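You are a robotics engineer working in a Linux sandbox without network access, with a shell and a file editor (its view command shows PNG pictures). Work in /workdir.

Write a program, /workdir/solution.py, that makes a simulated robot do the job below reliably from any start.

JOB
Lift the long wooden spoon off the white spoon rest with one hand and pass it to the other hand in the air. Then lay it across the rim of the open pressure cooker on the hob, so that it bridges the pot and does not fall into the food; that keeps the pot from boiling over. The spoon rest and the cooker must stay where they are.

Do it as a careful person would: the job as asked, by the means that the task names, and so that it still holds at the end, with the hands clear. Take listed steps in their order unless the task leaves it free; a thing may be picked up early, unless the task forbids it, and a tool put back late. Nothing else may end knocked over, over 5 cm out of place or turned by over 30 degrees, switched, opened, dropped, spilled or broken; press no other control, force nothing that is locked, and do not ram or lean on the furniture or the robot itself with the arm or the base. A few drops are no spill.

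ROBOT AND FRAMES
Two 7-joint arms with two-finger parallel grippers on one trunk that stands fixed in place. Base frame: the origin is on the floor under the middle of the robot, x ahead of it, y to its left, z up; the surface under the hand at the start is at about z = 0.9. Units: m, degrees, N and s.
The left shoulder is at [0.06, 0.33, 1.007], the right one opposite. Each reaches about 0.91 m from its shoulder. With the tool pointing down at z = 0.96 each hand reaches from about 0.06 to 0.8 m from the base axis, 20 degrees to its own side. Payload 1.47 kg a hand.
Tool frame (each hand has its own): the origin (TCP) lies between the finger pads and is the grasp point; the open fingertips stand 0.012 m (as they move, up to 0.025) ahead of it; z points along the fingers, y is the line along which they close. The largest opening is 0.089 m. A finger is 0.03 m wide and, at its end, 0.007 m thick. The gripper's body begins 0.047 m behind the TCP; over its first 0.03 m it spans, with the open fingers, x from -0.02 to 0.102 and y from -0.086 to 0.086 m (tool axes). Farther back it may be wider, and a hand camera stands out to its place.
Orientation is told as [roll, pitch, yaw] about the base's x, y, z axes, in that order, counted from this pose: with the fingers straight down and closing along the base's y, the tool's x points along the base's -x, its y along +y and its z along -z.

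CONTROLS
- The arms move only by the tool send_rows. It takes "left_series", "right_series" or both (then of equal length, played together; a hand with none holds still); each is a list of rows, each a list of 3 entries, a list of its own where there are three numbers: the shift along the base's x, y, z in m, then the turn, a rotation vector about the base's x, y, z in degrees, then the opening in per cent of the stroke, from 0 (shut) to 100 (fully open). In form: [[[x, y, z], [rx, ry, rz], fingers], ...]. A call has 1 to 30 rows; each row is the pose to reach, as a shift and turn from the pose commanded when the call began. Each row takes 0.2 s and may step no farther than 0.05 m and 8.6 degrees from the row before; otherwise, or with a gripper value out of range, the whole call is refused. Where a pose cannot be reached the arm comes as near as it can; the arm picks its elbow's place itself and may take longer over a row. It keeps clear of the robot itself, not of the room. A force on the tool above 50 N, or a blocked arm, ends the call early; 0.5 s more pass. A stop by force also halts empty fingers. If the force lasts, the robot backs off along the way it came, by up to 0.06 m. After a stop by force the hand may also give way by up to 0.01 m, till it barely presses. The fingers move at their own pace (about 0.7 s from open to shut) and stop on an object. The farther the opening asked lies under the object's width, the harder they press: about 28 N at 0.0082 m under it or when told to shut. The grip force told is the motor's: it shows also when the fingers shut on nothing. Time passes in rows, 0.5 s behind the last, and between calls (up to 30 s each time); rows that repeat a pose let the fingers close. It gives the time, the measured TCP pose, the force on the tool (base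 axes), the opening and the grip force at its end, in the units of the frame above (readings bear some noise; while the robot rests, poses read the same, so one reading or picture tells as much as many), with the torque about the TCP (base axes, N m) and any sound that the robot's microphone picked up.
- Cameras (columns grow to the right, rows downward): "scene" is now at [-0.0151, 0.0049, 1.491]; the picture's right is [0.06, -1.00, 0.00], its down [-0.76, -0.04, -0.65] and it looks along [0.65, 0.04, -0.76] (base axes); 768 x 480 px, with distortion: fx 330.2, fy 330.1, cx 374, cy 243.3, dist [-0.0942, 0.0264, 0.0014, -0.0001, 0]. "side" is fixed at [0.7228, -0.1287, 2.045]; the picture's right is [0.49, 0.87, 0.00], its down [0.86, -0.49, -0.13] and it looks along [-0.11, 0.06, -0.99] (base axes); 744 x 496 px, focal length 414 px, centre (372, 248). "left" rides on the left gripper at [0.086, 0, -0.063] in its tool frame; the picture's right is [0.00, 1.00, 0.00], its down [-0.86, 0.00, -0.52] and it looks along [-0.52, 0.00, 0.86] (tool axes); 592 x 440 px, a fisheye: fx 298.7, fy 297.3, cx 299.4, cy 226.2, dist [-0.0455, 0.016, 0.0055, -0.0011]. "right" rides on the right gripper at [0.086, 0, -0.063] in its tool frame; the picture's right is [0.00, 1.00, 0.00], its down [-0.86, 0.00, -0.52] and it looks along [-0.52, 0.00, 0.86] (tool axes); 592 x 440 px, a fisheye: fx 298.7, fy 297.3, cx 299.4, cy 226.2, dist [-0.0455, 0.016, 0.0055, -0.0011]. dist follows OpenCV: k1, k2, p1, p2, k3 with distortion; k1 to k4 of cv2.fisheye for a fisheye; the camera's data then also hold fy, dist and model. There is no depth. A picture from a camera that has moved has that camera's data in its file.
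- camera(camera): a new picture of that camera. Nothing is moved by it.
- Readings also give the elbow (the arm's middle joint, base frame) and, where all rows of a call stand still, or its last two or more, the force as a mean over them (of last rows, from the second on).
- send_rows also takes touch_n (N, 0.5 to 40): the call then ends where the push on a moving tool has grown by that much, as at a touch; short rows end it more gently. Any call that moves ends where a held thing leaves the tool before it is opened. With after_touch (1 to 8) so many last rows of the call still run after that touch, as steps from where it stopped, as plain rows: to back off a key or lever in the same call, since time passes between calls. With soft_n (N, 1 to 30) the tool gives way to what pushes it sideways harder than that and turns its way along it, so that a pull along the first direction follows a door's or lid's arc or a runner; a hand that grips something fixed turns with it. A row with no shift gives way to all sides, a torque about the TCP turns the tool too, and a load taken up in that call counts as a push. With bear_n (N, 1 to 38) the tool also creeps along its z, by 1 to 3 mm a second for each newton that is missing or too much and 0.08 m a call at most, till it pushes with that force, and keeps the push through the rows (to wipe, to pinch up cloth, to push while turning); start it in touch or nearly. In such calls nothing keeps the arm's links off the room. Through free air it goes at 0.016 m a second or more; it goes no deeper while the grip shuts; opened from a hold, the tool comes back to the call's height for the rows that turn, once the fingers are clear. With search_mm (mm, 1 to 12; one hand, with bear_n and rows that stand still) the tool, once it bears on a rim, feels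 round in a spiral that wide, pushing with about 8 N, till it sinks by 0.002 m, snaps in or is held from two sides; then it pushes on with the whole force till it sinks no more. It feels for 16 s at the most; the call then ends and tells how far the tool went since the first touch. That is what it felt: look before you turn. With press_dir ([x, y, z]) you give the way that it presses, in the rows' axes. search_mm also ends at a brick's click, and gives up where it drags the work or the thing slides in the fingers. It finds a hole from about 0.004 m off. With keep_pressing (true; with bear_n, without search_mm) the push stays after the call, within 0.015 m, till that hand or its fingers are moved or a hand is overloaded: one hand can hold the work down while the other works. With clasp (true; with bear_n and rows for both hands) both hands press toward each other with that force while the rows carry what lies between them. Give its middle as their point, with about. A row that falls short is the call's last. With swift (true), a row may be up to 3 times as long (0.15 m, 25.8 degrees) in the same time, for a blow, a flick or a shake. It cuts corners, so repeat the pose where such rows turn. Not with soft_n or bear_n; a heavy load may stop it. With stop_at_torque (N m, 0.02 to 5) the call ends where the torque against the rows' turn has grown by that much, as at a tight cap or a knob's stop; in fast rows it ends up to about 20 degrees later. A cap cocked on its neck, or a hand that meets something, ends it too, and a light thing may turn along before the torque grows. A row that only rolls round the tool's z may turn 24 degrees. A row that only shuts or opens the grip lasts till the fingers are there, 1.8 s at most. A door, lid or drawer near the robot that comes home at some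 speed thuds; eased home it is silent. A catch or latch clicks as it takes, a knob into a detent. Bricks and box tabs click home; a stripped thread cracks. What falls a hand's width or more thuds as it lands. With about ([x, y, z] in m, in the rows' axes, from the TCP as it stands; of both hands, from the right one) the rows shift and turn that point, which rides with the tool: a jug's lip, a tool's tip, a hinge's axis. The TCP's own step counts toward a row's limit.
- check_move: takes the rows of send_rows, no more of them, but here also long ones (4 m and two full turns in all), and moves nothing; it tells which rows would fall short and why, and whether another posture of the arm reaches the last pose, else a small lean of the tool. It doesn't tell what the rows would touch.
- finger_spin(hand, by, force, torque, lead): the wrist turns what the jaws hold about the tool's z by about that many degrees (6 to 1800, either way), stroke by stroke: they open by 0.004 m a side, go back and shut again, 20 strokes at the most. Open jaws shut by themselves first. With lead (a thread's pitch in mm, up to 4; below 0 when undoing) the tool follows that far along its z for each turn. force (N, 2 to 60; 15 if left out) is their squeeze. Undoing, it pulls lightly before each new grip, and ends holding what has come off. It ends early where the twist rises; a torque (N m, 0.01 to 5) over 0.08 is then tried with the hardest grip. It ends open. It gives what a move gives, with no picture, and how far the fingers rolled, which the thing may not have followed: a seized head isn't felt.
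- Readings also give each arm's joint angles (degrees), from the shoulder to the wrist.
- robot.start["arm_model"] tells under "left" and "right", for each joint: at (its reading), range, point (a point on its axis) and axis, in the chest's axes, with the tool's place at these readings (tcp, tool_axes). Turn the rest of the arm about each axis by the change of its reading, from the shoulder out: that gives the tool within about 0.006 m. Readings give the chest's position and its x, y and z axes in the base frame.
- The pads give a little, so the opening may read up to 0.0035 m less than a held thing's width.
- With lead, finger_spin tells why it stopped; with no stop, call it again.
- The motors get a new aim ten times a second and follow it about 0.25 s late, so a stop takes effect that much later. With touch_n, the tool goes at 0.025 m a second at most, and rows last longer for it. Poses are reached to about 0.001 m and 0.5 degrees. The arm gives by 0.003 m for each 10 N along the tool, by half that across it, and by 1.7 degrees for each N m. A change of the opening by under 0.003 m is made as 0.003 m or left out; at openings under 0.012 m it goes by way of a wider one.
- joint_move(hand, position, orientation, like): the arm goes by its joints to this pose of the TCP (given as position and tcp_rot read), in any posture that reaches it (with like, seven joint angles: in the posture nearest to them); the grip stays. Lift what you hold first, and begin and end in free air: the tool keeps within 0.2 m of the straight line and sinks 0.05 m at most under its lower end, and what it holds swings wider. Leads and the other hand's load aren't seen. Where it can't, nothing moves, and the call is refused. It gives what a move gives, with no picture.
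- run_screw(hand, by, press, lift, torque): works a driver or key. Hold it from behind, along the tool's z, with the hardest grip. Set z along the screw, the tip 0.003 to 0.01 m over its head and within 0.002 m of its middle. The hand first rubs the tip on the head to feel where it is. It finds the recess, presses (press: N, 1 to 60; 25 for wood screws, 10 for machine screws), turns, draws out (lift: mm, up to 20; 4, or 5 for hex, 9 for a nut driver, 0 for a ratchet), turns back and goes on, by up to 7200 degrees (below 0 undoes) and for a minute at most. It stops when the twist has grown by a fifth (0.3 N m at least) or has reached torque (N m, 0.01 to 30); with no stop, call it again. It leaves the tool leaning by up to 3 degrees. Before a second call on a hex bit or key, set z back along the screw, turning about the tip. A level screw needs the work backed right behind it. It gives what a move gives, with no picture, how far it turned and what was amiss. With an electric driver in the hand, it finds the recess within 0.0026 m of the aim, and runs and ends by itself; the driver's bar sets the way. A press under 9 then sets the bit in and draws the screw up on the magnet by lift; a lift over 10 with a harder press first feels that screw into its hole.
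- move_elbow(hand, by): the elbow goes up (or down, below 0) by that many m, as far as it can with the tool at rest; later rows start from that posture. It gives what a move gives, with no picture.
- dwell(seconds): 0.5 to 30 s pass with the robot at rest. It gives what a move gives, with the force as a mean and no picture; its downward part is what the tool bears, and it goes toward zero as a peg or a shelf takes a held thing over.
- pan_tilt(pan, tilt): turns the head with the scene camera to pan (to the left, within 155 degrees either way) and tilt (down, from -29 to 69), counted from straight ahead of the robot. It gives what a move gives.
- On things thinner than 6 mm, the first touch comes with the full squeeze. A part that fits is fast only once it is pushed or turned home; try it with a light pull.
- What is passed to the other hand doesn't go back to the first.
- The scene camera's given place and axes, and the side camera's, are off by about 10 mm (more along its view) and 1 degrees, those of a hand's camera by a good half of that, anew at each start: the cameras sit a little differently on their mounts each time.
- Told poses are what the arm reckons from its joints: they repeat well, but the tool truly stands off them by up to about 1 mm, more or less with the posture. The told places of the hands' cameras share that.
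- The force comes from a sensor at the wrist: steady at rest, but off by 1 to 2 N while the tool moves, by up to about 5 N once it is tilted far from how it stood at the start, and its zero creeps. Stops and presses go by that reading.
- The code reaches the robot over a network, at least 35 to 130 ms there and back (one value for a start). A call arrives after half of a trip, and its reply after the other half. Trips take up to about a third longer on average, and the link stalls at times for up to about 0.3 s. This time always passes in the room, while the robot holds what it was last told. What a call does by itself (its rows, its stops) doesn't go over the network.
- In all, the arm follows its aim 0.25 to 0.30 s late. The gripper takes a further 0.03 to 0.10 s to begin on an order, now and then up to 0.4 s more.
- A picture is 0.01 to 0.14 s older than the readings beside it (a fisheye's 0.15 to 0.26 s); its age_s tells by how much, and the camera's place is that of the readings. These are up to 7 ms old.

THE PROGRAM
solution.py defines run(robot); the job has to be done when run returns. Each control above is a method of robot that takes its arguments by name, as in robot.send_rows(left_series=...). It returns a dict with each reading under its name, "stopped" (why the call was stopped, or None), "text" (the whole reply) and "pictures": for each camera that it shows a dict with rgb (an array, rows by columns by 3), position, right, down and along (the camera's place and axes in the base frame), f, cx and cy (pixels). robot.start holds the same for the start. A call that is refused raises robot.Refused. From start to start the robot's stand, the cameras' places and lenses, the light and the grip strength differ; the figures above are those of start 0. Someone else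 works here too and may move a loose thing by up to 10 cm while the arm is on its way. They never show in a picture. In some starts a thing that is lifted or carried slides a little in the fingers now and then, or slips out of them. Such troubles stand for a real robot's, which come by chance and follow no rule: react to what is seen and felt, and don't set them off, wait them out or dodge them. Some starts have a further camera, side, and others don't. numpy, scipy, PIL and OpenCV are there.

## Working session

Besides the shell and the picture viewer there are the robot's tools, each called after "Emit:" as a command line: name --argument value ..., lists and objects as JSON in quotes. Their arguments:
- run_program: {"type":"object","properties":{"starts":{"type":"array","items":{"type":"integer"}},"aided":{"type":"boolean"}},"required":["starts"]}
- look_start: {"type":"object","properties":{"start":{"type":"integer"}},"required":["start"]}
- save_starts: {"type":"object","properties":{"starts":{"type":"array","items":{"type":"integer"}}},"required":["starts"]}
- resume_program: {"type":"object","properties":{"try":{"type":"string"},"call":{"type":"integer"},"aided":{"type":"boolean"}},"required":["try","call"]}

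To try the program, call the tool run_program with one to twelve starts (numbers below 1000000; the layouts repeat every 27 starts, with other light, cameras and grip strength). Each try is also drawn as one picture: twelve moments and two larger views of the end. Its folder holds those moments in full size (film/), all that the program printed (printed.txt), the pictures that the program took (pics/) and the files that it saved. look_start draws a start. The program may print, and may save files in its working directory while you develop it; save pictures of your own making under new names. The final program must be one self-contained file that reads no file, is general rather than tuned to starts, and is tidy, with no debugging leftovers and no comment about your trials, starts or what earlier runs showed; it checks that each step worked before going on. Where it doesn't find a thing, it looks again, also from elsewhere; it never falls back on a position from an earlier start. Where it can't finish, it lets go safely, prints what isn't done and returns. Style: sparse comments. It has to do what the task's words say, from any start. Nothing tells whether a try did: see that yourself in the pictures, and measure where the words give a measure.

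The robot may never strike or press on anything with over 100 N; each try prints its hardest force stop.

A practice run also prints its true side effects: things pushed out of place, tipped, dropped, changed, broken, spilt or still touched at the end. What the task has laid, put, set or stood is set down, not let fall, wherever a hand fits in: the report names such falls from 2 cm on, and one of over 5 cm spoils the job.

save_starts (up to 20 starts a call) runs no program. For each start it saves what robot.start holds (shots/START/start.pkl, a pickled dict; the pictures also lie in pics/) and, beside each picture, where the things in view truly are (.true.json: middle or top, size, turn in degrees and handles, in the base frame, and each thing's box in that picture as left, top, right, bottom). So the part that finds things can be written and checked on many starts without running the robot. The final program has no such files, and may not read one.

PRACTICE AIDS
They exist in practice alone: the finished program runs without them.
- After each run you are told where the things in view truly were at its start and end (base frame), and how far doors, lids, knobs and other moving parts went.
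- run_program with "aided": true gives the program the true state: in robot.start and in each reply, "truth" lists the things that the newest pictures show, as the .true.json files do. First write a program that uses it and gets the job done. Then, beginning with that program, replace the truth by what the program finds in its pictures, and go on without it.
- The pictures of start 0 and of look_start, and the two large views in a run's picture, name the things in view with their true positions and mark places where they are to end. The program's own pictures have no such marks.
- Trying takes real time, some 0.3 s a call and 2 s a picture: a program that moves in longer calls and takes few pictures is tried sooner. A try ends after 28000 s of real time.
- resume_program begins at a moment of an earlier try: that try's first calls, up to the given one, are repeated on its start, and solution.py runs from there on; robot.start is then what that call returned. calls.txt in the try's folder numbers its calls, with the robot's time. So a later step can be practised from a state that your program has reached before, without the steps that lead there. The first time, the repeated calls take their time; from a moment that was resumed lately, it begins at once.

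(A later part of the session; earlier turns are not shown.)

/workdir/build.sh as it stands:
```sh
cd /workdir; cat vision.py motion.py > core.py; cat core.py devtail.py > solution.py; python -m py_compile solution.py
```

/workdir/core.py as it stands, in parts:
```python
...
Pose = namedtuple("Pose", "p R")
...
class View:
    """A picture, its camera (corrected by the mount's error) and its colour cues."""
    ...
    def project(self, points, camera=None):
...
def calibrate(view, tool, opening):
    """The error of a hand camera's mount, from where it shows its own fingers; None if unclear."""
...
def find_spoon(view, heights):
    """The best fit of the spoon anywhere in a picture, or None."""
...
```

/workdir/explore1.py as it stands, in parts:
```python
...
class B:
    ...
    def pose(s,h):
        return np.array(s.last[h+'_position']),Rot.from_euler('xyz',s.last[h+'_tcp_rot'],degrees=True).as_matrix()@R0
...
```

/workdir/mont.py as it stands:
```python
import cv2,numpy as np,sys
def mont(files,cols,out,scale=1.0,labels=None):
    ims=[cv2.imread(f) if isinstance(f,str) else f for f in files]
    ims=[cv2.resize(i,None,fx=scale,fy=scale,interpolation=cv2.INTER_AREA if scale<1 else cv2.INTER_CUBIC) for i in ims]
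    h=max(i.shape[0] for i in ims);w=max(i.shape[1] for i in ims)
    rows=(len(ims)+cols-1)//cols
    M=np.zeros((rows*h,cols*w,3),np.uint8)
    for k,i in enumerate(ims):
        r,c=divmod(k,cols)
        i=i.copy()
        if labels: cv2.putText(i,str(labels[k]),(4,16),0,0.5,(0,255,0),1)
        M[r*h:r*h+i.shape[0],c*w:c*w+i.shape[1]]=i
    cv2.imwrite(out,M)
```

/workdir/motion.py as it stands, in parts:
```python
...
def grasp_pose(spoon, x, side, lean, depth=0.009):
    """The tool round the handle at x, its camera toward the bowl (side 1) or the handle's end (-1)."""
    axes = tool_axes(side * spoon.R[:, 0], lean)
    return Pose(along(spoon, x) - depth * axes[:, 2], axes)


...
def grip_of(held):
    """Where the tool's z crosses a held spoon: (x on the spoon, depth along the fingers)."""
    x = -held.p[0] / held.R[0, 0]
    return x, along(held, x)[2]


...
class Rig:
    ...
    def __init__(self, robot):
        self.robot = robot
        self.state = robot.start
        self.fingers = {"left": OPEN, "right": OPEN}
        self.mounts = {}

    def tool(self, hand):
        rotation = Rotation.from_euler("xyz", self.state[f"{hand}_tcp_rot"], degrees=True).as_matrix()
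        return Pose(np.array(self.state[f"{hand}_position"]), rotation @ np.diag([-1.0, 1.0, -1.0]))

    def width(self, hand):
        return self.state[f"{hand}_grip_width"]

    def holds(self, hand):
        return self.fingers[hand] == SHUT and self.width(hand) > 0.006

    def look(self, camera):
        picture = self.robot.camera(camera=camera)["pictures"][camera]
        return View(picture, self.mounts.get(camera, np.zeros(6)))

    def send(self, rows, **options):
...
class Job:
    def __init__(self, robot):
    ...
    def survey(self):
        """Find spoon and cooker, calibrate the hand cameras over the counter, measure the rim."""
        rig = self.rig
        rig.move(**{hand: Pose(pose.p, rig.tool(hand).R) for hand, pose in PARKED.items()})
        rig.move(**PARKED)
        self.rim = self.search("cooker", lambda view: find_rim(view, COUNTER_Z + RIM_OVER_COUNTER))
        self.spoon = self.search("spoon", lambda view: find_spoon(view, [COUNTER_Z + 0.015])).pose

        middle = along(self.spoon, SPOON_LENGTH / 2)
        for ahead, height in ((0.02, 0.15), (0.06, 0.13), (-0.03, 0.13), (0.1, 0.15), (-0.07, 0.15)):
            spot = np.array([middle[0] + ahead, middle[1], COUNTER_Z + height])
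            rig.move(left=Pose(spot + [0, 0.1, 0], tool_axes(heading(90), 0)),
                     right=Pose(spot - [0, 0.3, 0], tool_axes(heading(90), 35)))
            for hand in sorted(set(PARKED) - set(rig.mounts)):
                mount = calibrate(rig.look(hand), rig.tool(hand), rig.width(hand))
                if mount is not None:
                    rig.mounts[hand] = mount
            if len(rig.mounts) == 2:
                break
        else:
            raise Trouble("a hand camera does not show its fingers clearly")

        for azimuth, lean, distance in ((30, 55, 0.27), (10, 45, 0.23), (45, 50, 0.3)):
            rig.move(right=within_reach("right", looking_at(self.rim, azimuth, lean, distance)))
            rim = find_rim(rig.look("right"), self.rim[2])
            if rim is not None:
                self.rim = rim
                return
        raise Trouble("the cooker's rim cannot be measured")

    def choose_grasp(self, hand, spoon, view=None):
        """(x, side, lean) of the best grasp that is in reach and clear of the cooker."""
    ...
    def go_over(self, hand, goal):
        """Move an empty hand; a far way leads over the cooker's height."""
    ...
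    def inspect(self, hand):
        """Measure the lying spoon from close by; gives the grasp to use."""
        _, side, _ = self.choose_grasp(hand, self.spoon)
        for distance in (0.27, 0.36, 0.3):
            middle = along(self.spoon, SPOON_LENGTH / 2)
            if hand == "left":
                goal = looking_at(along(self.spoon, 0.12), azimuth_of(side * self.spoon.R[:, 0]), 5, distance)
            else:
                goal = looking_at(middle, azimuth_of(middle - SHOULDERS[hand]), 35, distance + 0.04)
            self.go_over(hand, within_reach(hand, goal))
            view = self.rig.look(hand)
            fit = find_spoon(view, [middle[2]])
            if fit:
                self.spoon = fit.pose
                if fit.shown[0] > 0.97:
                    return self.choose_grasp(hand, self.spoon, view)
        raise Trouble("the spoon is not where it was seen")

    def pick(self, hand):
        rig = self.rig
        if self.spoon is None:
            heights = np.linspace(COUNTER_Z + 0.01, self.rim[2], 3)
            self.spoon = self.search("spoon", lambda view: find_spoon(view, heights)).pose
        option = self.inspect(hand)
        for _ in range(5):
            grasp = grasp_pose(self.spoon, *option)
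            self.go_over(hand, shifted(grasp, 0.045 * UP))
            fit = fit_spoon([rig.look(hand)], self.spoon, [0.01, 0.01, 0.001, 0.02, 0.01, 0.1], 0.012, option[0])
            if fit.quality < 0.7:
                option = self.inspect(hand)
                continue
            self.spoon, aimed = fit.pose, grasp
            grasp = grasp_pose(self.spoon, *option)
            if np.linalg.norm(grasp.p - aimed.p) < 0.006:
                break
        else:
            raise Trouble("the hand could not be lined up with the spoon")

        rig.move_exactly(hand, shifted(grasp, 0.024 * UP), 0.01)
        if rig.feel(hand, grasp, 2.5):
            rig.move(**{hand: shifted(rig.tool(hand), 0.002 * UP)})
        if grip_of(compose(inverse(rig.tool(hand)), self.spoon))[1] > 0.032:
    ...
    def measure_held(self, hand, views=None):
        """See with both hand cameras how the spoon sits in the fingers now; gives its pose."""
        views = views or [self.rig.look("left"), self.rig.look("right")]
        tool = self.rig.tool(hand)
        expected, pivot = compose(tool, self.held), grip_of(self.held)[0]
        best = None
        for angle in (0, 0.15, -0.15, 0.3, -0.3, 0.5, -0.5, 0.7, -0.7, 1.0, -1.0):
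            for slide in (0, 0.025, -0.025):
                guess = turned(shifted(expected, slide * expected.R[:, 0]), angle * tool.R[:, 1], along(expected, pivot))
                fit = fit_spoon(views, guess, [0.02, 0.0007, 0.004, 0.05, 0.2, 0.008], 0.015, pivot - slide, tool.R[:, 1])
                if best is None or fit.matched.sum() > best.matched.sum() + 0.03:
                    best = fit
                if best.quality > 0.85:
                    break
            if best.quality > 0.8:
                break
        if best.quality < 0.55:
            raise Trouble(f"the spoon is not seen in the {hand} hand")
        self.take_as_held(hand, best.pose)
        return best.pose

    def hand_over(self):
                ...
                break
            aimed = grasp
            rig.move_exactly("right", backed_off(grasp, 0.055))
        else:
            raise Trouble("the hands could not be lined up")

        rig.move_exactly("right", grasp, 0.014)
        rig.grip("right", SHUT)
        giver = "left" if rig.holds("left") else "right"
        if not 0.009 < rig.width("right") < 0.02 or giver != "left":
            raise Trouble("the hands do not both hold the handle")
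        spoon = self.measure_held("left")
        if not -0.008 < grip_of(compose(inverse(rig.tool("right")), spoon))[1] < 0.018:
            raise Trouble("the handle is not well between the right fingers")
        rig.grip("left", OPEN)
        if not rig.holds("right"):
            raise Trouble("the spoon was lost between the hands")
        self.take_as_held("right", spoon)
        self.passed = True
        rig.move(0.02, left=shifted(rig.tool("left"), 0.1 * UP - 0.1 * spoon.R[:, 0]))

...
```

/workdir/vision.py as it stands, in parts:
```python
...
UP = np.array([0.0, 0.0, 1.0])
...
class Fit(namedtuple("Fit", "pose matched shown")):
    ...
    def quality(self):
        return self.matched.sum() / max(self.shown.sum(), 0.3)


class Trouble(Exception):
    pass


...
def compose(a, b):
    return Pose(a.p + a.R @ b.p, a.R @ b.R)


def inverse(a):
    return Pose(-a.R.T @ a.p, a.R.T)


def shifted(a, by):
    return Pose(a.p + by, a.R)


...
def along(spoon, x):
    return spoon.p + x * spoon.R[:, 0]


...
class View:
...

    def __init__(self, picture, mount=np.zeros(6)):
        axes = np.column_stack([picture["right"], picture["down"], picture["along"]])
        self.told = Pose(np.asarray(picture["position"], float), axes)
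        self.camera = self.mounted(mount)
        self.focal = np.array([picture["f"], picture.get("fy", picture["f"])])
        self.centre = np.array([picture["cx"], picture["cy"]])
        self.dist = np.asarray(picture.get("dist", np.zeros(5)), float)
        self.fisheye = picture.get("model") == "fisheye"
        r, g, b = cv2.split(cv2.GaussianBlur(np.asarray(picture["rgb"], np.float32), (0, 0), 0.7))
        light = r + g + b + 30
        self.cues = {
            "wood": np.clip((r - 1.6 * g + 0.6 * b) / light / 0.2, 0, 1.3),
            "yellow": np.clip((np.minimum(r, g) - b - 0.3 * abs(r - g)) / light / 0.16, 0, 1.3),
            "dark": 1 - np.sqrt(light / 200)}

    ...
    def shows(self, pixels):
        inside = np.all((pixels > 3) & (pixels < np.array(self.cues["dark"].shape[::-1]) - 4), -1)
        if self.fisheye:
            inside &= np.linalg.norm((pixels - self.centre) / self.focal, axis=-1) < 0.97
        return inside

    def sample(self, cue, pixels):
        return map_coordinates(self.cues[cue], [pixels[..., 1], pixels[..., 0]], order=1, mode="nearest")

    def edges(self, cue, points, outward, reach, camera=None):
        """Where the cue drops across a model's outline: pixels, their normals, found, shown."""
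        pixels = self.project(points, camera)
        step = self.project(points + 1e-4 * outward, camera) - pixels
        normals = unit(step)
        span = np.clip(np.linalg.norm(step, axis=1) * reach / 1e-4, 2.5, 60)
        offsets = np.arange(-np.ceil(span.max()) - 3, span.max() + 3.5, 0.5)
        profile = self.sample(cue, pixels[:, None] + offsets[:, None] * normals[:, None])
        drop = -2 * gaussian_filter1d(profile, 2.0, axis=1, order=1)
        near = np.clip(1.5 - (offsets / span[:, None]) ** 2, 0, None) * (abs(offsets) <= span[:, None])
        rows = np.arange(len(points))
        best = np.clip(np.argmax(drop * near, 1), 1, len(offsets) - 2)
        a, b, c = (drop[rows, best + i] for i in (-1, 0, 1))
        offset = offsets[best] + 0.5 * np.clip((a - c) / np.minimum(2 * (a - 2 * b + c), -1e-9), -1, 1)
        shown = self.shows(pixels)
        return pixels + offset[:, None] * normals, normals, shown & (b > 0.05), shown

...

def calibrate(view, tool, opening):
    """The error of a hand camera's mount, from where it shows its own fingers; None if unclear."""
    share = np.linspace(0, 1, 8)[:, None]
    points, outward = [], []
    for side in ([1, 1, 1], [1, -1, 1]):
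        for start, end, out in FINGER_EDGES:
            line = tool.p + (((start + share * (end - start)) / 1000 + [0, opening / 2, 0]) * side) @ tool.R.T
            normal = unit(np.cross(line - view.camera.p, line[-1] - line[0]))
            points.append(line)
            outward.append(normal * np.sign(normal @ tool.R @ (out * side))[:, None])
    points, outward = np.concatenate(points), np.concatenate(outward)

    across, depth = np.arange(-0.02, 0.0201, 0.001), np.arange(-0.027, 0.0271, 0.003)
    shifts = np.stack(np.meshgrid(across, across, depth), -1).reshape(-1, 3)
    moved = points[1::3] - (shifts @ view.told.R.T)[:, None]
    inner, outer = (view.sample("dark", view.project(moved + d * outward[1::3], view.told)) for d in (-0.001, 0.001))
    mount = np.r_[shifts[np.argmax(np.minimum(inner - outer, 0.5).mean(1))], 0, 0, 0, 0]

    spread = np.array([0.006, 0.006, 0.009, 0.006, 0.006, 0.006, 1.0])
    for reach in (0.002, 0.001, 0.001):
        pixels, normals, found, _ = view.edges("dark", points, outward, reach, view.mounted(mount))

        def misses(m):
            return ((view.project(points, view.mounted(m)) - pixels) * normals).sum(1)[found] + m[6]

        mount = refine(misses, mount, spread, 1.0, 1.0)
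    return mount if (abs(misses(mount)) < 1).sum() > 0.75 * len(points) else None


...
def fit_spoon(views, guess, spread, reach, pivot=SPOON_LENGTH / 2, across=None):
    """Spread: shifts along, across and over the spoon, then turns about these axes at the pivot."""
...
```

```bash
cd /workdir && echo "== 11"; sed -n 4,28p runs/007_start11/log.txt | cut -c1-220; echo "== 15"; sed -n 12,20p runs/007_start15/log.txt | cut -c1-220;  echo "== 8"; sed -n 20,36p runs/007_start8/log.txt | cut -c1-220
```

```text
== 11
      search<survey find_rim [ 0.7491 -0.1495  1.0416]
      search<survey find_spoon end [0.4382 0.2952 0.9143] h [0.4387 0.2232 0.9152] mid [0.4394 0.1422 0.9163] rpy [  1.   -0.8 -89.6] [1.] [1.] q 1.00
6 survey<work send_rows 13.5 l [0.4596, 0.2418, 1.0502] [0.0, 0.2, -90.3] F[0.0, 0.1, -0.1] q7 99.1 ez 1.3039 r [0.4593, -0.1579, 1.0496] [-0.1, 34.7, -90.2] F[1.1, -0.7, 0.8] q7 -86.1 ez 1.2959 w 0.0361 0.0361  T [0.429
      survey<work calibrate [ 0.0033  0.0063 -0.0119 -0.0002  0.0016  0.0031 -0.2142]
      survey<work calibrate [ 0.0008 -0.0063  0.0069  0.0024 -0.0027 -0.0094 -0.2758]
9 survey<work send_rows 16.3 r [0.6479, -0.2079, 1.177] [0.0, 55.3, -150.0] F[-0.6, 0.4, 1.3] q7 -45.1 ez 1.303 w 0.0361 0.0361  T [0.429, 0.139, 0.917] -90.0 8 [0.43, 0.22, 0.913]
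      survey<work find_rim [ 0.7482 -0.1499  1.0349]
11 go_over<inspect send_rows 17.5 l [0.4394, 0.203, 1.0925] [0.1, 5.1, -89.3] F[0.4, 0.5, -0.2] q7 108.2 ez 1.3031 w 0.0361 0.0361  T [0.429, 0.139, 0.917] -90.0 8 [0.43, 0.22, 0.913]
      inspect<pick find_spoon end [0.43   0.2936 0.9086] h [0.4297 0.2216 0.9112] mid [0.4292 0.1407 0.9142] rpy [  3.5  -2.1 -90.3] [1.] [1.] q 1.00
13 go_over<pick send_rows 19.4 l [0.4298, 0.2746, 0.9629] [-0.1, -5.3, -90.7] F[-0.1, 0.2, 0.2] q7 89.5 ez 1.301 w 0.0361 0.0361  T [0.429, 0.139, 0.917] -90.0 8 [0.43, 0.22, 0.913]
      pick<work fit_spoon end [0.4314 0.2915 0.9087] h [0.4306 0.2196 0.9115] mid [0.4298 0.1386 0.9146] rpy [  3.5  -2.2 -90.6] [0.52] [1.] q 0.52
15 go_over<inspect send_rows 21.1 l [0.429, 0.2016, 1.0898] [-0.3, 4.8, -90.2] F[0.5, 0.4, -0.1] q7 107.1 ez 1.302 w 0.0361 0.0361  T [0.429, 0.139, 0.917] -90.0 8 [0.43, 0.22, 0.913]
      inspect<pick find_spoon end [0.4301 0.2921 0.9087] h [0.4296 0.2201 0.9114] mid [0.4291 0.1392 0.9145] rpy [  3.2  -2.2 -90.4] [1.] [1.] q 1.00
17 go_over<pick send_rows 23.1 l [0.4301, 0.2729, 0.9641] [-0.1, -5.0, -90.4] F[0.6, -0.3, 0.3] q7 90.2 ez 1.301 w 0.0361 0.0361  T [0.429, 0.139, 0.917] -90.0 8 [0.43, 0.22, 0.913]
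      pick<work fit_spoon end [0.4308 0.2912 0.9088] h [0.43   0.2192 0.9117] mid [0.429  0.1383 0.9149] rpy [  3.2  -2.3 -90.7] [0.53] [1.] q 0.53
19 go_over<inspect send_rows 24.8 l [0.43, 0.2002, 1.0905] [0.2, 4.9, -90.1] F[0.1, 0.4, 0.1] q7 107.3 ez 1.3021 w 0.0361 0.0361  T [0.429, 0.139, 0.917] -90.0 8 [0.43, 0.22, 0.913]
      inspect<pick find_spoon end [0.4297 0.2919 0.9086] h [0.4293 0.22   0.9117] mid [0.4288 0.1391 0.9152] rpy [  3.1  -2.5 -90.4] [1.] [1.] q 1.00
21 go_over<pick send_rows 26.7 l [0.4291, 0.2728, 0.9627] [-0.1, -5.4, -90.7] F[-0.2, 0.0, 0.4] q7 89.4 ez 1.3009 w 0.0361 0.0361  T [0.429, 0.139, 0.917] -90.0 8 [0.43, 0.22, 0.913]
      pick<work fit_spoon end [0.4308 0.2911 0.9087] h [0.43   0.2191 0.912 ] mid [0.4291 0.1382 0.9156] rpy [  3.1  -2.6 -90.6] [0.52] [1.] q 0.52
23 go_over<inspect send_rows 28.4 l [0.4296, 0.201, 1.091] [0.2, 5.0, -90.1] F[0.1, 0.2, -0.1] q7 107.2 ez 1.3021 w 0.0361 0.0361  T [0.429, 0.139, 0.917] -90.0 8 [0.43, 0.22, 0.913]
      inspect<pick find_spoon end [0.4301 0.292  0.9089] h [0.4295 0.2201 0.9117] mid [0.4289 0.1392 0.9149] rpy [  3.3  -2.2 -90.4] [1.] [1.] q 1.00
25 go_over<pick send_rows 30.4 l [0.4296, 0.2626, 0.9644] [0.2, -5.2, -90.3] F[-0.2, 0.0, 0.1] q7 91.2 ez 1.3008 w 0.0361 0.0361  T [0.429, 0.139, 0.917] -90.0 8 [0.43, 0.22, 0.913]
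      pick<work fit_spoon end [0.4314 0.291  0.909 ] h [0.4305 0.219  0.9121] mid [0.4296 0.1381 0.9156] rpy [  3.3  -2.5 -90.6] [0.58] [1.] q 0.58
27 go_over<inspect send_rows 32.1 l [0.43, 0.2005, 1.0899] [-0.1, 4.9, -90.4] F[0.3, 0.5, 0.0] q7 106.9 ez 1.3019 w 0.0361 0.0361  T [0.429, 0.139, 0.917] -90.0 8 [0.43, 0.22, 0.913]
      inspect<pick find_spoon end [0.4297 0.2927 0.9091] h [0.4292 0.2207 0.9118] mid [0.4287 0.1398 0.9148] rpy [  3.4  -2.1 -90.4] [1.] [1.] q 1.00
== 15
      inspect<pick find_spoon end [0.4795 0.2819 0.8931] h [0.479  0.2101 0.8983] mid [0.4783 0.1294 0.9043] rpy [  2.   -4.2 -90.4] [0.96] [1.] q 0.96
13 go_over<pick send_rows 19.0 l [0.4786, 0.253, 0.9491] [-0.1, -6.9, -90.7] F[-0.3, -0.3, 0.8] q7 91.6 ez 1.3039 w 0.036 0.036  T [0.479, 0.139, 0.917] -90.0 8 [0.48, 0.22, 0.913]
      pick<work fit_spoon end [0.4802 0.2808 0.8935] h [0.4795 0.2091 0.8996] mid [0.4788 0.1284 0.9066] rpy [  2.2  -4.9 -90.5] [0.83] [1.] q 0.83
15 pick<work send_rows 20.3 l [0.4807, 0.2526, 0.9289] [-0.2, -8.2, -90.1] F[0.0, 0.1, 0.3] q7 90.4 ez 1.3041 w 0.036 0.036  T [0.479, 0.139, 0.917] -90.0 8 [0.48, 0.22, 0.913]
16 pick<work send_rows 21.5 l [0.4807, 0.2518, 0.9264] [-0.1, -8.2, -90.2] F[-0.3, 0.1, 0.9] q7 90.4 ez 1.3039 w 0.036 0.036 stopped in row 3 (left hand): the force on the tool changed by as much as was asked; the comman
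17 pick<work send_rows 22.2 l [0.4807, 0.2518, 0.9287] [-0.1, -8.2, -90.1] F[-0.1, 0.3, 0.2] q7 90.5 ez 1.304 w 0.036 0.036  T [0.479, 0.139, 0.917] -90.0 8 [0.48, 0.22, 0.913]
18 withdraw<work send_rows 24.8 l [0.4805, 0.2788, 1.1141] [0.2, -8.3, -90.2] F[0.1, 0.1, 0.1] q7 90.9 ez 1.305 w 0.036 0.036  T [0.479, 0.139, 0.917] -90.0 8 [0.48, 0.22, 0.913]
19 withdraw<work send_rows 27.4 l [0.3806, 0.4202, 1.1994] [-0.2, 0.2, -90.3] F[0.2, 0.1, -0.3] q7 76.6 ez 1.2979 r [0.3802, -0.42, 1.1997] [0.1, 10.0, -119.9] F[0.4, 0.0, -0.4] q7 -61.7 ez 1.2791 w 0.036 0.036  T [0.479
      search<pick find_spoon end [0.4882 0.2912 0.8961] h [0.4869 0.2193 0.8997] mid [0.4856 0.1384 0.9037] rpy [ -1.1  -2.9 -91. ] [0.98] [1.] q 0.98
== 8
20 hand_over<work send_rows 30.9 l [0.4298, 0.2725, 1.0221] [-3.6, -3.0, -89.9] F[0.0, 0.0, -1.0] q7 92.6 ez 1.3019 r [0.4285, -0.044, 1.1133] [-0.1, 38.1, -90.1] F[-0.1, -0.2, 0.0] q7 -73.2 ez 1.2999 w 0.0136 0.0356  T 
      measure_held<hand_over fit_spoon end [0.4281 0.2933 1.0036] h [0.4283 0.2213 1.0043] mid [0.4285 0.1403 1.005 ] rpy [  0.2  -0.5 -89.8] [0.62 0.86] [0.66 0.86] q 0.97
23 hand_over<work send_rows 33.3 r [0.4287, 0.1011, 1.0549] [0.1, 37.7, -89.7] F[-0.1, 0.1, 0.2] q7 -71.3 ez 1.2999 w 0.0136 0.0356  T [0.429, 0.139, 1.007] -90.0 4 [0.429, 0.22, 1.007]
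      measure_held<hand_over fit_spoon end [0.428  0.2913 1.0039] h [0.428  0.2193 1.0046] mid [0.428  0.1383 1.0052] rpy [  0.4  -0.5 -90. ] [0.64 0.77] [0.67 0.86] q 0.92
26 hand_over<work send_rows 35.0 r [0.428, 0.1319, 1.0108] [0.0, 37.3, -89.8] F[0.2, -0.3, 0.5] q7 -74.1 ez 1.2931 w 0.0136 0.0356  T [0.429, 0.139, 1.007] -90.0 4 [0.429, 0.22, 1.006]
27 hand_over<work send_rows 36.4 r [0.4278, 0.1315, 1.0106] [0.0, 37.3, -90.3] F[1.1, 0.0, 0.1] q7 -73.6 ez 1.2941 w 0.0136 0.014  T [0.428, 0.139, 1.007] -90.0 4 [0.428, 0.22, 1.007]
      measure_held<hand_over fit_spoon end [0.428  0.2911 1.004 ] h [0.4277 0.2191 1.0044] mid [0.4274 0.1381 1.0049] rpy [  0.4  -0.3 -90.2] [0.52 0.55] [0.68 0.68] q 0.79
      measure_held<hand_over fit_spoon end [0.428  0.2904 1.0033] h [0.4277 0.2184 1.0038] mid [0.4274 0.1374 1.0043] rpy [  0.5  -0.4 -90.2] [0.51 0.55] [0.68 0.67] q 0.79
      measure_held<hand_over fit_spoon end [0.428  0.2913 1.0042] h [0.4278 0.2193 1.0045] mid [0.4275 0.1383 1.0049] rpy [  0.4  -0.2 -90.2] [0.51 0.55] [0.69 0.68] q 0.78
      measure_held<hand_over fit_spoon end [0.4281 0.291  1.0046] h [0.4277 0.2191 1.0005] mid [0.4272 0.1383 0.996 ] rpy [  0.3   3.2 -90.3] [0.63 0.52] [0.84 0.71] q 0.75
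      measure_held<hand_over fit_spoon end [0.4281 0.2868 1.0073] h [0.4277 0.2153 0.9992] mid [0.4272 0.1348 0.9902] rpy [  0.1   6.4 -90.4] [0.59 0.5 ] [1.   0.71] q 0.64
      measure_held<hand_over fit_spoon end [0.4282 0.2924 1.0061] h [0.4276 0.2208 0.999 ] mid [0.427  0.1402 0.9909] rpy [  0.3   5.7 -90.5] [0.64 0.45] [1.   0.74] q 0.63
      measure_held<hand_over fit_spoon end [0.428  0.2906 1.0034] h [0.4277 0.2187 1.0045] mid [0.4274 0.1377 1.0056] rpy [  0.3  -0.8 -90.2] [0.49 0.55] [0.66 0.66] q 0.79
      measure_held<hand_over fit_spoon end [0.4279 0.2892 1.0013] h [0.4277 0.2172 1.0036] mid [0.4274 0.1362 1.0061] rpy [  0.3  -1.8 -90.2] [0.5  0.56] [0.63 0.66] q 0.82
      measure_held<hand_over fit_spoon end [0.4281 0.2925 1.0056] h [0.4278 0.2205 1.0064] mid [0.4276 0.1395 1.0073] rpy [  0.3  -0.6 -90.2] [0.48 0.57] [0.65 0.67] q 0.79
      measure_held<hand_over fit_spoon end [0.4281 0.2878 1.0084] h [0.4276 0.2165 0.9988] mid [0.4271 0.1362 0.988 ] rpy [ -0.4   7.6 -90.4] [0.53 0.44] [1.   0.72] q 0.56
      measure_held<hand_over fit_spoon end [0.4282 0.2848 1.0102] h [0.4277 0.2137 0.9988] mid [0.4272 0.1338 0.9859] rpy [ -0.6   9.2 -90.4] [0.44 0.42] [1.   0.74] q 0.50
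```

```bash
cd /workdir && grep -h calibrate runs/007_start15/log.txt; for k in 8 9 10 11 12 13 14 15 16 17 18 19; do echo -n "$k "; grep -h "inspect<pick find_spoon" runs/007_start$k/log.txt | head -1 | cut -c31-170; done; for k in 8 9 10 11 12 13 14 15 16 17 18 19; do echo -n "$k "; grep -h "pick<work fit_spoon" runs/007_start$k/log.txt | head -1 | awk '{printf "%s ", $NF}';  grep -h "survey<work find_rim" runs/007_start$k/log.txt; done; sed -n 37,62p runs/007_start8/log.txt | cut -c28-200 | grep -v "q 0.[0-5]"
cat > ov.py <<'E'
import pickle,cv2,numpy as np
from core import *
def load(run): return pickle.load(open(f'runs/{run}/rec.pkl','rb'))
def shots(run):
    out=[];state=None
    for i,(n,k,r) in enumerate(load(run)):
        if n=='camera': out.append((i,k['camera'],r['pictures'][k['camera']],state))
        else: state=r
    return out
def toolof(state,hand):
    rotation = Rotation.from_euler("xyz", state[f"{hand}_tcp_rot"], degrees=True).as_matrix()
    return Pose(np.array(state[f"{hand}_position"]), rotation @ np.diag([-1.0, 1.0, -1.0]))
def mounts(sh):
    m={}
    for i,c,p,s in sh:
        if c in('left','right') and c not in m and s[c+'_position'][2]<1.1:
            r=calibrate(View(p),toolof(s,c),s[c+'_grip_width'])
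            if r is not None: m[c]=r
    return m
def draw(pic,view,pose,S=2,outline=spoon_outline):
    im=cv2.resize(np.asarray(pic['rgb'],np.uint8)[:,:,::-1].copy(),None,fx=S,fy=S,interpolation=cv2.INTER_CUBIC)
    pts,_=outline(pose.R.T@(view.camera.p-pose.p))
    for u,v in view.project(pose.p+pts@pose.R.T): cv2.circle(im,(int((u+.5)*S),int((v+.5)*S)),1,(0,255,0),-1)
    return im
E
python - <<'E'
from ov import *
from mont import mont
ims=[]
for run in ('007_start11','007_start15'):
    sh=shots(run);m=mounts(sh)
    a=[s for s in sh if s[0]==12][0];b=[s for s in sh if s[0]==14][0]
    va=View(a[2],m['left']);vb=View(b[2],m['left'])
    f=find_spoon(va,[0.915])
    ims.append(draw(a[2],va,f.pose)[:,440:760]);ims.append(draw(b[2],vb,f.pose)[:,440:760])
mont(ims,4,'v/m1.png')
E
```

```text
      survey<work calibrate [ 0.0004 -0.0047  0.001   0.0014  0.0037 -0.0003 -0.3015]
      survey<work calibrate [-0.0038  0.0032 -0.0029  0.0005  0.0004  0.001  -0.2853]
8 end [0.4294 0.2932 0.9098] h [0.4287 0.2212 0.9122] mid [0.4278 0.1403 0.9149] rpy [  3.2  -1.9 -90.6] [1.] [1.] q 1.00
9 end [0.4788 0.2916 0.9066] h [0.4781 0.2197 0.91  ] mid [0.4773 0.1388 0.9138] rpy [  2.9  -2.7 -90.6] [0.98] [1.] q 0.98
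10 end [0.3797 0.2905 0.9084] h [0.3795 0.2185 0.9114] mid [0.3792 0.1376 0.9147] rpy [  3.1  -2.4 -90.2] [0.99] [1.] q 0.99
11 end [0.43   0.2936 0.9086] h [0.4297 0.2216 0.9112] mid [0.4292 0.1407 0.9142] rpy [  3.5  -2.1 -90.3] [1.] [1.] q 1.00
12 end [0.4789 0.2928 0.906 ] h [0.4788 0.2209 0.9092] mid [0.4786 0.14   0.9129] rpy [  3.4  -2.6 -90.1] [1.] [1.] q 1.00
13 end [0.3805 0.2909 0.9061] h [0.3796 0.219  0.9096] mid [0.3786 0.1381 0.9135] rpy [  3.1  -2.8 -90.7] [1.] [1.] q 1.00
14 end [0.431  0.2891 0.9071] h [0.4304 0.2172 0.9114] mid [0.4296 0.1364 0.9164] rpy [  2.7  -3.5 -90.5] [1.] [1.] q 1.00
15 end [0.4795 0.2819 0.8931] h [0.479  0.2101 0.8983] mid [0.4783 0.1294 0.9043] rpy [  2.   -4.2 -90.4] [0.96] [1.] q 0.96
16 end [0.38   0.2935 0.9072] h [0.379  0.2216 0.9102] mid [0.3779 0.1406 0.9136] rpy [  3.3  -2.4 -90.8] [1.] [1.] q 1.00
17 end [0.432  0.2917 0.9085] h [0.4309 0.2197 0.9118] mid [0.4296 0.1388 0.9156] rpy [  3.3  -2.7 -90.9] [1.] [1.] q 1.00
18 end [0.4786 0.293  0.9087] h [0.4779 0.2211 0.9115] mid [0.4771 0.1401 0.9147] rpy [  1.8  -2.2 -90.6] [0.88] [1.] q 0.88
19 end [0.3811 0.2857 0.901 ] h [0.3805 0.2139 0.9057] mid [0.3799 0.1331 0.911 ] rpy [  3.   -3.7 -90.4] [0.96] [1.] q 0.96
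8 1.00       survey<work find_rim [ 0.7498 -0.1493  1.0389]
9 0.94       survey<work find_rim [ 0.7971 -0.1502  1.035 ]
10 0.98       survey<work find_rim [ 0.6982 -0.1512  1.0353]
11 0.52       survey<work find_rim [ 0.7482 -0.1499  1.0349]
12 0.93       survey<work find_rim [ 0.7983 -0.1508  1.0378]
13 0.76       survey<work find_rim [ 0.7005 -0.1499  1.0374]
14 0.98       survey<work find_rim [ 0.7481 -0.1505  1.0361]
15 0.83       survey<work find_rim [ 0.7982 -0.1513  1.0343]
16 0.98       survey<work find_rim [ 0.6986 -0.1482  1.039 ]
17 0.98       survey<work find_rim [ 0.7482 -0.1499  1.0363]
18 1.00       survey<work find_rim [ 0.799  -0.1494  1.0382]
19 0.86       survey<work find_rim [ 0.6982 -0.1507  1.035 ]
r fit_spoon end [0.428  0.2907 1.0033] h [0.4277 0.2187 1.0049] mid [0.4274 0.1377 1.0067] rpy [  0.1  -1.3 -90.2] [0.48 0.57] [0.63 0.66] q 0.81
r fit_spoon end [0.4278 0.287  0.9986] h [0.4276 0.2152 1.0029] mid [0.4274 0.1343 1.0078] rpy [  0.   -3.5 -90.1] [0.45 0.54] [0.58 0.65] q 0.80
r fit_spoon end [0.4282 0.293  1.0061] h [0.4279 0.221  1.0078] mid [0.4276 0.14   1.0097] rpy [  0.   -1.3 -90.2] [0.41 0.55] [0.61 0.66] q 0.76
r fit_spoon end [0.428  0.2906 1.0029] h [0.4277 0.2186 1.0054] mid [0.4274 0.1377 1.0082] rpy [ -0.   -2.  -90.2] [0.47 0.58] [0.62 0.66] q 0.81
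r fit_spoon end [0.4276 0.2845 0.9951] h [0.4275 0.2129 1.0025] mid [0.4273 0.1323 1.0108] rpy [ -0.5  -5.9 -90.1] [0.42 0.54] [0.55 0.63] q 0.81
r fit_spoon end [0.4283 0.2944 1.0075] h [0.428  0.2224 1.0098] mid [0.4276 0.1415 1.0124] rpy [ -0.2  -1.8 -90.3] [0.3  0.56] [0.58 0.65] q 0.71
r fit_spoon end [0.428  0.2904 1.0023] h [0.4277 0.2185 1.0059] mid [0.4274 0.1376 1.0099] rpy [ -0.1  -2.8 -90.2] [0.45 0.58] [0.59 0.66] q 0.82
r fit_spoon end [0.4275 0.2817 0.9925] h [0.4274 0.2103 1.0022] mid [0.4273 0.1301 1.0132] rpy [ -0.5  -7.8 -90.1] [0.4  0.49] [0.52 0.62] q 0.78
r fit_spoon end [0.428  0.3139 1.0012] h [0.4278 0.242  1.0051] mid [0.4276 0.1612 1.0096] rpy [ -0.   -3.2 -90.2] [0.43 0.46] [0.66 0.68] q 0.67
39.3 r [0.4278, 0.1316, 1.0106] [0.0, 37.3, -90.3] F[-0.3, 0.1, 0.0] q7 -73.6 ez 1.2941 w 0.0136 0.0356  T [0.428, 0.139, 1.007] -90.0 4 [0.428, 0.22, 1.006]
41.3 r [0.4272, 0.0487, 1.1186] [0.0, 37.3, -90.4] F[-0.5, 0.4, 0.0] q7 -66.7 ez 1.3041 w 0.0136 0.0356  T [0.428, 0.139, 1.007] -90.0 4 [0.428, 0.22, 1.006]
45.1 r [0.3813, -0.4185, 1.1996] [-0.1, 9.9, -119.6] F[0.0, 0.2, 0.2] q7 -59.8 ez 1.2759 w 0.0136 0.0356  T [0.428, 0.139, 1.007] -90.0 4 [0.428, 0.22, 1.006]
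 48.3 l [0.43, 0.2744, 1.0256] [-4.0, -6.1, -89.7] F[0.2, -0.1, -0.3] q7 90.2 ez 1.302 r [0.4285, -0.0443, 1.1149] [-0.3, 38.0, -90.2] F[-0.2, 0.0, 0.1] q7 -71.5 ez 1.298 w 
```

View /workdir/v/m1.png

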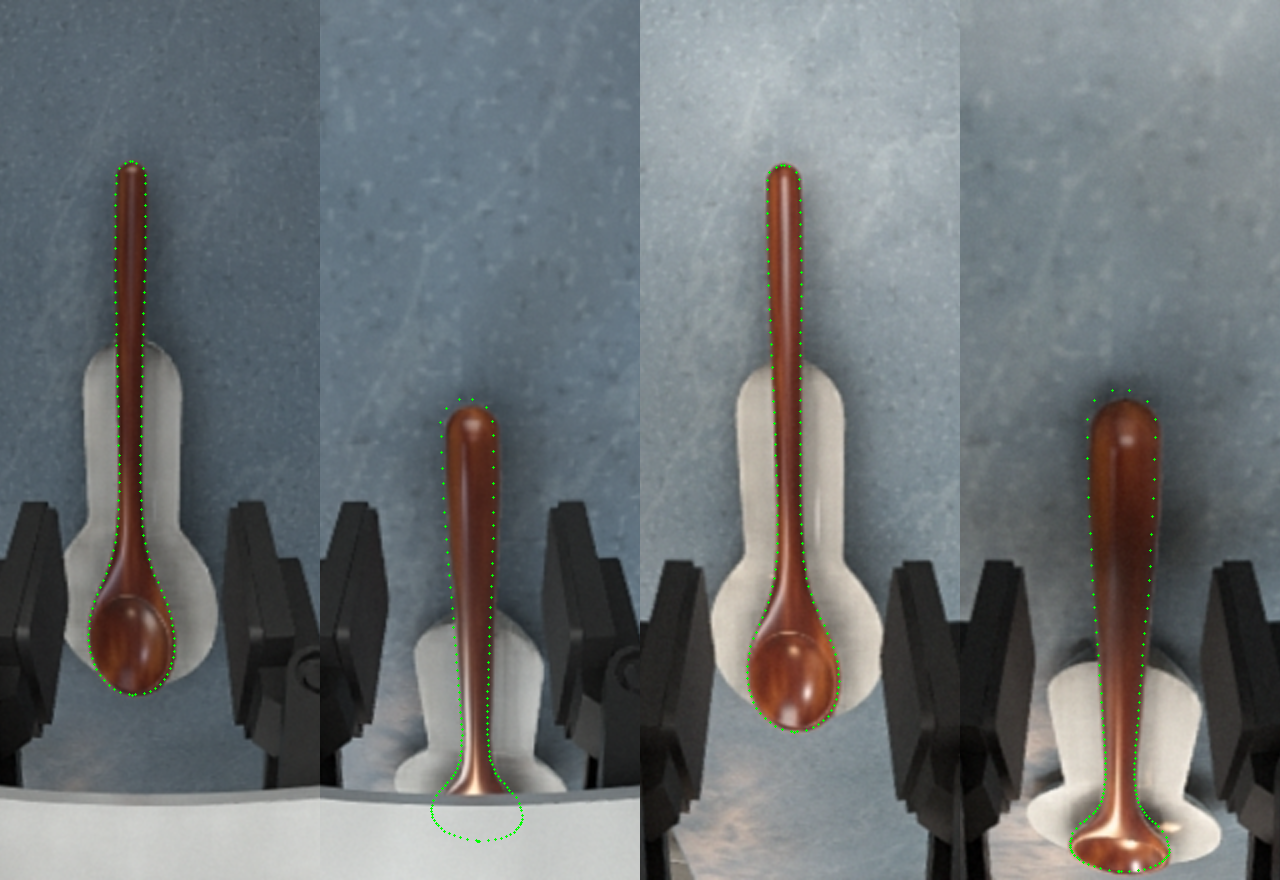

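```bash
cd /workdir && cat > t_body.py <<'E'
from ov import *
np.set_printoptions(precision=4,suppress=True,linewidth=200)
rows={y:[] for y in(0,0.02,-0.02,0.035,-0.035)}
for k in range(8,20):
    sh=shots(f'007_start{k}');m=mounts(sh)
    for c in('left','right'):
        i,_,p,s=[x for x in sh if x[1]==c][0]
        v=View(p,m[c]);T=toolof(s,c)
        cam=T.R.T@(v.camera.p-T.p)
        for y in rows:
            z=np.linspace(-0.03,-0.085,300)
            P=np.column_stack([0.03+0*z,y+0*z,z])
            px=v.project(T.p+P@T.R.T)
            g=np.asarray(p['rgb'],float)
            prof=np.stack([map_coordinates(g[:,:,j],[px[:,1],px[:,0]],order=1,mode='nearest') for j in range(3)],1)
            d=np.linalg.norm(gaussian_filter1d(prof,2,axis=0,order=1),axis=1)
            j=np.argmax(d)
            rows[y].append((cam[0],cam[2],z[j],px[j,1]))
for y,r in rows.items():
    r=np.array(r); sl=(r[:,2]-r[:,1])/(0.03-r[:,0])
    ok=abs(r[:,2]-np.median(r[:,2]))<0.004
    a,b=np.polyfit(sl[ok],r[ok,2],1)
    print(y,'edge x',0.03-a,'z',b,'res',np.std(r[ok,2]-a*sl[ok]-b),ok.sum(),r[ok,3].min(),r[ok,3].max())
# slides?
for k in range(8,20):
    rec=load(f'007_start{k}');o={'left':[],'right':[]}
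    for n,kw,r in rec[1:]:
        if n=='camera':continue
        t=[t for t in r.get('truth',[]) if t['name']=='wooden spoon']
        for h in o:
            if t and r[h+'_grip_width']<0.02:
                T=toolof(r,h);o[h].append(T.R.T@(np.array(t[0]['centre'])-T.p))
    print(k,*[np.ptp(o[h],axis=0) for h in o if o[h]])
E
python t_body.py
```

```text
0 edge x 0.34067801525944685 z -0.15807024911428028 res 1.3877787807814457e-17 2 418.6247287361564 424.23279543928174
0.02 edge x 0.020973325752376627 z -0.04517933217715206 res 0.0008655988655603353 17 392.800767600952 437.24788178925945
-0.02 edge x 0.02302336162966003 z -0.0460432606520517 res 0.00029500151569090125 16 389.5794599777453 435.2299607707821
0.035 edge x 0.027353228682464592 z -0.04879270485736858 res 0.0011200535210107217 18 387.087791554257 479.1304725596277
-0.035 edge x 0.023261263753123665 z -0.04750428055697127 res 0.0003959480889031595 13 388.21749022704967 438.18196060728746
8 [0.0011 0.0012 0.001 ] [0.0011 0.0008 0.0011]
9 [0.0006 0.0004 0.0005] [0.0007 0.0009 0.0011]
10 [0.0008 0.0011 0.0007] [0.0009 0.0011 0.0008]
11
12 [0.0009 0.001  0.0004] [0.0009 0.0008 0.0007]
13 [0.0011 0.0005 0.0005] [0.0008 0.0008 0.0012]
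14 [0.0002 0.0009 0.0008] [0.0011 0.0008 0.0007]
15 [0.0009 0.0009 0.0004] [0.0013 0.0007 0.001 ]
16 [0.0002 0.0007 0.0004] [0.0006 0.001  0.0006]
17 [0.001  0.0003 0.0011] [0.0013 0.0012 0.0008]
18 [0.0004 0.0006 0.0008] [0.0008 0.0007 0.0009]
19 [0.0002 0.0007 0.0003] [0.0011 0.0011 0.0007]
```

```bash
cd /workdir && python - <<'E'
s=open('vision.py').read()
s=s.replace('''    def __init__(self, picture, mount=np.zeros(6)):
''','''    def __init__(self, picture, mount=np.zeros(6), blocks=()):
        self.blocks = blocks
''')
s=s.replace('''    def sample(self, cue, pixels):''','''    def hides(self, points):
        """Which points lie behind one of the blocks (frame, low corner, high corner)."""
        hidden = np.zeros(len(points), bool)
        for frame, low, high in self.blocks:
            eye = (self.camera.p - frame.p) @ frame.R
            rays = (points - self.camera.p) @ frame.R + 1e-12
            a, b = (low - eye) / rays, (high - eye) / rays
            hidden |= np.maximum(np.minimum(a, b).max(1), 0) < np.minimum(np.maximum(a, b).min(1), 1)
        return hidden

    def sample(self, cue, pixels):''')
s=s.replace('''        shown = self.shows(pixels)
        return''','''        shown = self.shows(pixels) & ~self.hides(points)
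        return''')
s=s.replace('''def calibrate(view, tool, opening):''','''def gripper_blocks(tool, opening):
    """Boxes for a gripper's body, fingers and knuckles."""
    y = opening / 2
    corners = np.array([[[-0.024, 0, -0.2], [0.024, 0.045, -0.046]],
                        [[-0.015, y, -0.012], [0.015, y + 0.007, 0.024]],
                        [[-0.008, y + 0.005, -0.046], [0.008, y + 0.025, 0.005]]])
    return [(tool, *(box * [1, side, 1])) for box in corners for side in (1, -1)]


def calibrate(view, tool, opening):''')
s=s.replace('''        return self.matched.sum() / max(self.shown.sum(), 0.3)
''','''        return self.matched.sum() / max(self.shown.sum(), 0.3)

    @property
    def score(self):
        return 2 * self.matched.sum() - self.shown.sum()
''')
open('vision.py','w').write(s)

s=open('motion.py').read()
s=s.replace('''    def look(self, camera):
        picture = self.robot.camera(camera=camera)["pictures"][camera]
        return View(picture, self.mounts.get(camera, np.zeros(6)))
''','''    def picture(self, camera):
        return self.robot.camera(camera=camera)["pictures"][camera]

    def look(self, camera):
        blocks = [block for hand in self.fingers for block in gripper_blocks(self.tool(hand), self.width(hand))]
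        return View(self.picture(camera), self.mounts.get(camera, np.zeros(6)), blocks)
''')
s=s.replace("calibrate(rig.look(hand), rig","calibrate(View(rig.picture(hand)), rig")
s=s.replace('''                if fit.shown[0] > 0.97:
                    return self.choose_grasp(hand, self.spoon, view)''','''                if fit.shown[0] > 0.9:
                    return view, self.choose_grasp(hand, self.spoon, view)''')
s=s.replace('''"""Measure the lying spoon from close by; gives the grasp to use."""''','''"""Measure the lying spoon from close by; gives the view and the grasp to use."""''')
s=s.replace('''        option = self.inspect(hand)
        for _ in range(5):
            grasp = grasp_pose(self.spoon, *option)
            self.go_over(hand, shifted(grasp, 0.045 * UP))
            fit = fit_spoon([rig.look(hand)], self.spoon, [0.01, 0.01, 0.001, 0.02, 0.01, 0.1], 0.012, option[0])
            if fit.quality < 0.7:
                option = self.inspect(hand)
                continue''','''        overview, option = self.inspect(hand)
        for _ in range(6):
            grasp = grasp_pose(self.spoon, *option)
            self.go_over(hand, shifted(grasp, 0.05 * UP))
            fit = fit_spoon([overview, rig.look(hand)], self.spoon, [0.01, 0.01, 0.015, 0.05, 0.05, 0.05], 0.012)
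            if np.any(fit.matched < 0.65 * np.maximum(fit.shown, 0.4)):
                overview, option = self.inspect(hand)
                continue''')
s=s.replace("if np.linalg.norm(grasp.p - aimed.p) < 0.006:","if np.hypot(*(grasp.p - aimed.p)[:2]) < 0.012:")
s=s.replace("fit.matched.sum() > best.matched.sum() + 0.03","fit.score > best.score + 0.05")
s=s.replace('''        giver = "left" if rig.holds("left") else "right"
        if not 0.009 < rig.width("right") < 0.02 or giver != "left":
            raise Trouble("the hands do not both hold the handle")
        spoon = self.measure_held("left")
        if not -0.008 < grip_of(compose(inverse(rig.tool("right")), spoon))[1] < 0.018:
            raise Trouble("the handle is not well between the right fingers")
''','''        if not 0.009 < rig.width("right") < 0.02:
            raise Trouble("the right fingers did not close on the handle")
        if rig.holds("left"):
            spoon = self.measure_held("left")
            if not -0.008 < grip_of(compose(inverse(rig.tool("right")), spoon))[1] < 0.018:
                raise Trouble("the handle is not well between the right fingers")
''')
open('motion.py','w').write(s)
E
sh build.sh
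cat >> ov.py <<'E'
def view(shot,m):
    i,c,p,s=shot
    return View(p,m.get(c,np.zeros(6)),[b for h in('left','right') for b in gripper_blocks(toolof(s,h),s[h+'_grip_width'])])
np.set_printoptions(precision=4,suppress=True,linewidth=200)
def sp(p): return f"end {p.p} h {along(p,.072)} mid {along(p,.153)} rpy {Rotation.from_matrix(p.R).as_euler('xyz',degrees=True).round(1)}"
E
python - <<'E'
from ov import *
for k in range(8,20):
    sh=shots(f'007_start{k}');m=mounts(sh);d={s[0]:s for s in sh}
    va,vb=view(d[12],m),view(d[14],m)
    f=find_spoon(va,[0.915])
    g=fit_spoon([va,vb],f.pose,[0.01, 0.01, 0.015, 0.05, 0.05, 0.05], 0.012)
    print(k,f.pose.p,f.shown,sp(g.pose),g.matched.round(2),g.shown.round(2))
E
```

```text
8 [0.4294 0.2932 0.9095] [1.] end [0.43   0.2928 0.9105] h [0.4293 0.2209 0.9131] mid [0.4285 0.1399 0.9159] rpy [  5.1  -2.  -90.6] [1. 1.] [1. 1.]
9 [0.4788 0.2916 0.9063] [1.] end [0.4804 0.2916 0.9101] h [0.4795 0.2196 0.9128] mid [0.4785 0.1387 0.9159] rpy [  4.3  -2.1 -90.7] [0.96 0.94] [1.   0.96]
10 [0.3797 0.2905 0.9085] [1.] end [0.3806 0.2908 0.9071] h [0.3803 0.2188 0.9107] mid [0.38   0.1379 0.9146] rpy [  5.   -2.8 -90.2] [0.98 0.99] [1. 1.]
11 [0.43   0.2936 0.9084] [1.] end [0.4311 0.2932 0.9111] h [0.4306 0.2213 0.9133] mid [0.4299 0.1403 0.9157] rpy [  4.4  -1.7 -90.4] [1.   0.52] [1.   0.69]
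12 [0.4789 0.2928 0.9058] [1.] end [0.4809 0.2923 0.9097] h [0.4805 0.2204 0.9124] mid [0.4801 0.1394 0.9153] rpy [  5.3  -2.1 -90.3] [0.99 0.93] [1.   0.93]
13 [0.3806 0.2909 0.9067] [1.] end [0.3805 0.2906 0.9073] h [0.3796 0.2187 0.9108] mid [0.3785 0.1378 0.9147] rpy [  3.8  -2.8 -90.7] [1.   0.76] [1.   0.77]
14 [0.431  0.2891 0.9071] [1.] end [0.4311 0.2894 0.9066] h [0.4305 0.2176 0.9113] mid [0.4297 0.1367 0.9165] rpy [  4.5  -3.7 -90.5] [1.   0.98] [1. 1.]
15 [0.48   0.291  0.9054] [1.] end [0.4806 0.2908 0.9085] h [0.4798 0.2189 0.9119] mid [0.479  0.138  0.9158] rpy [  5.6  -2.7 -90.6] [1.   0.97] [1.   0.97]
16 [0.38   0.2935 0.9077] [1.] end [0.3805 0.293  0.9115] h [0.3794 0.221  0.9136] mid [0.3782 0.14   0.9159] rpy [  5.5  -1.7 -90.9] [1. 1.] [1. 1.]
17 [0.432  0.2916 0.9077] [1.] end [0.4315 0.2914 0.9093] h [0.4303 0.2195 0.9126] mid [0.4291 0.1386 0.9162] rpy [  5.3  -2.6 -90.9] [1.   0.98] [1. 1.]
18 [0.4787 0.293  0.9091] [0.8433] end [0.4806 0.2929 0.9124] h [0.4796 0.221  0.9147] mid [0.4784 0.14   0.9172] rpy [  3.2  -1.8 -90.8] [0.85 1.  ] [0.85 1.  ]
19 [0.3808 0.2906 0.9072] [1.] end [0.3809 0.291  0.907 ] h [0.3804 0.2191 0.9113] mid [0.3798 0.1382 0.9161] rpy [  5.9  -3.4 -90.4] [1.   0.92] [1. 1.]
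```

```bash
cd /workdir && python - <<'E'
s=open('motion.py').read()
s=s.replace('''        for _ in range(6):
            grasp = grasp_pose(self.spoon, *option)
            self.go_over(hand, shifted(grasp, 0.05 * UP))''','''        for height in np.linspace(0.055, 0.09, 6):
            grasp = grasp_pose(self.spoon, *option)
            self.go_over(hand, shifted(grasp, height * UP))''')
open('motion.py','w').write(s)
E
sh build.sh
```

```text
(no output)
```

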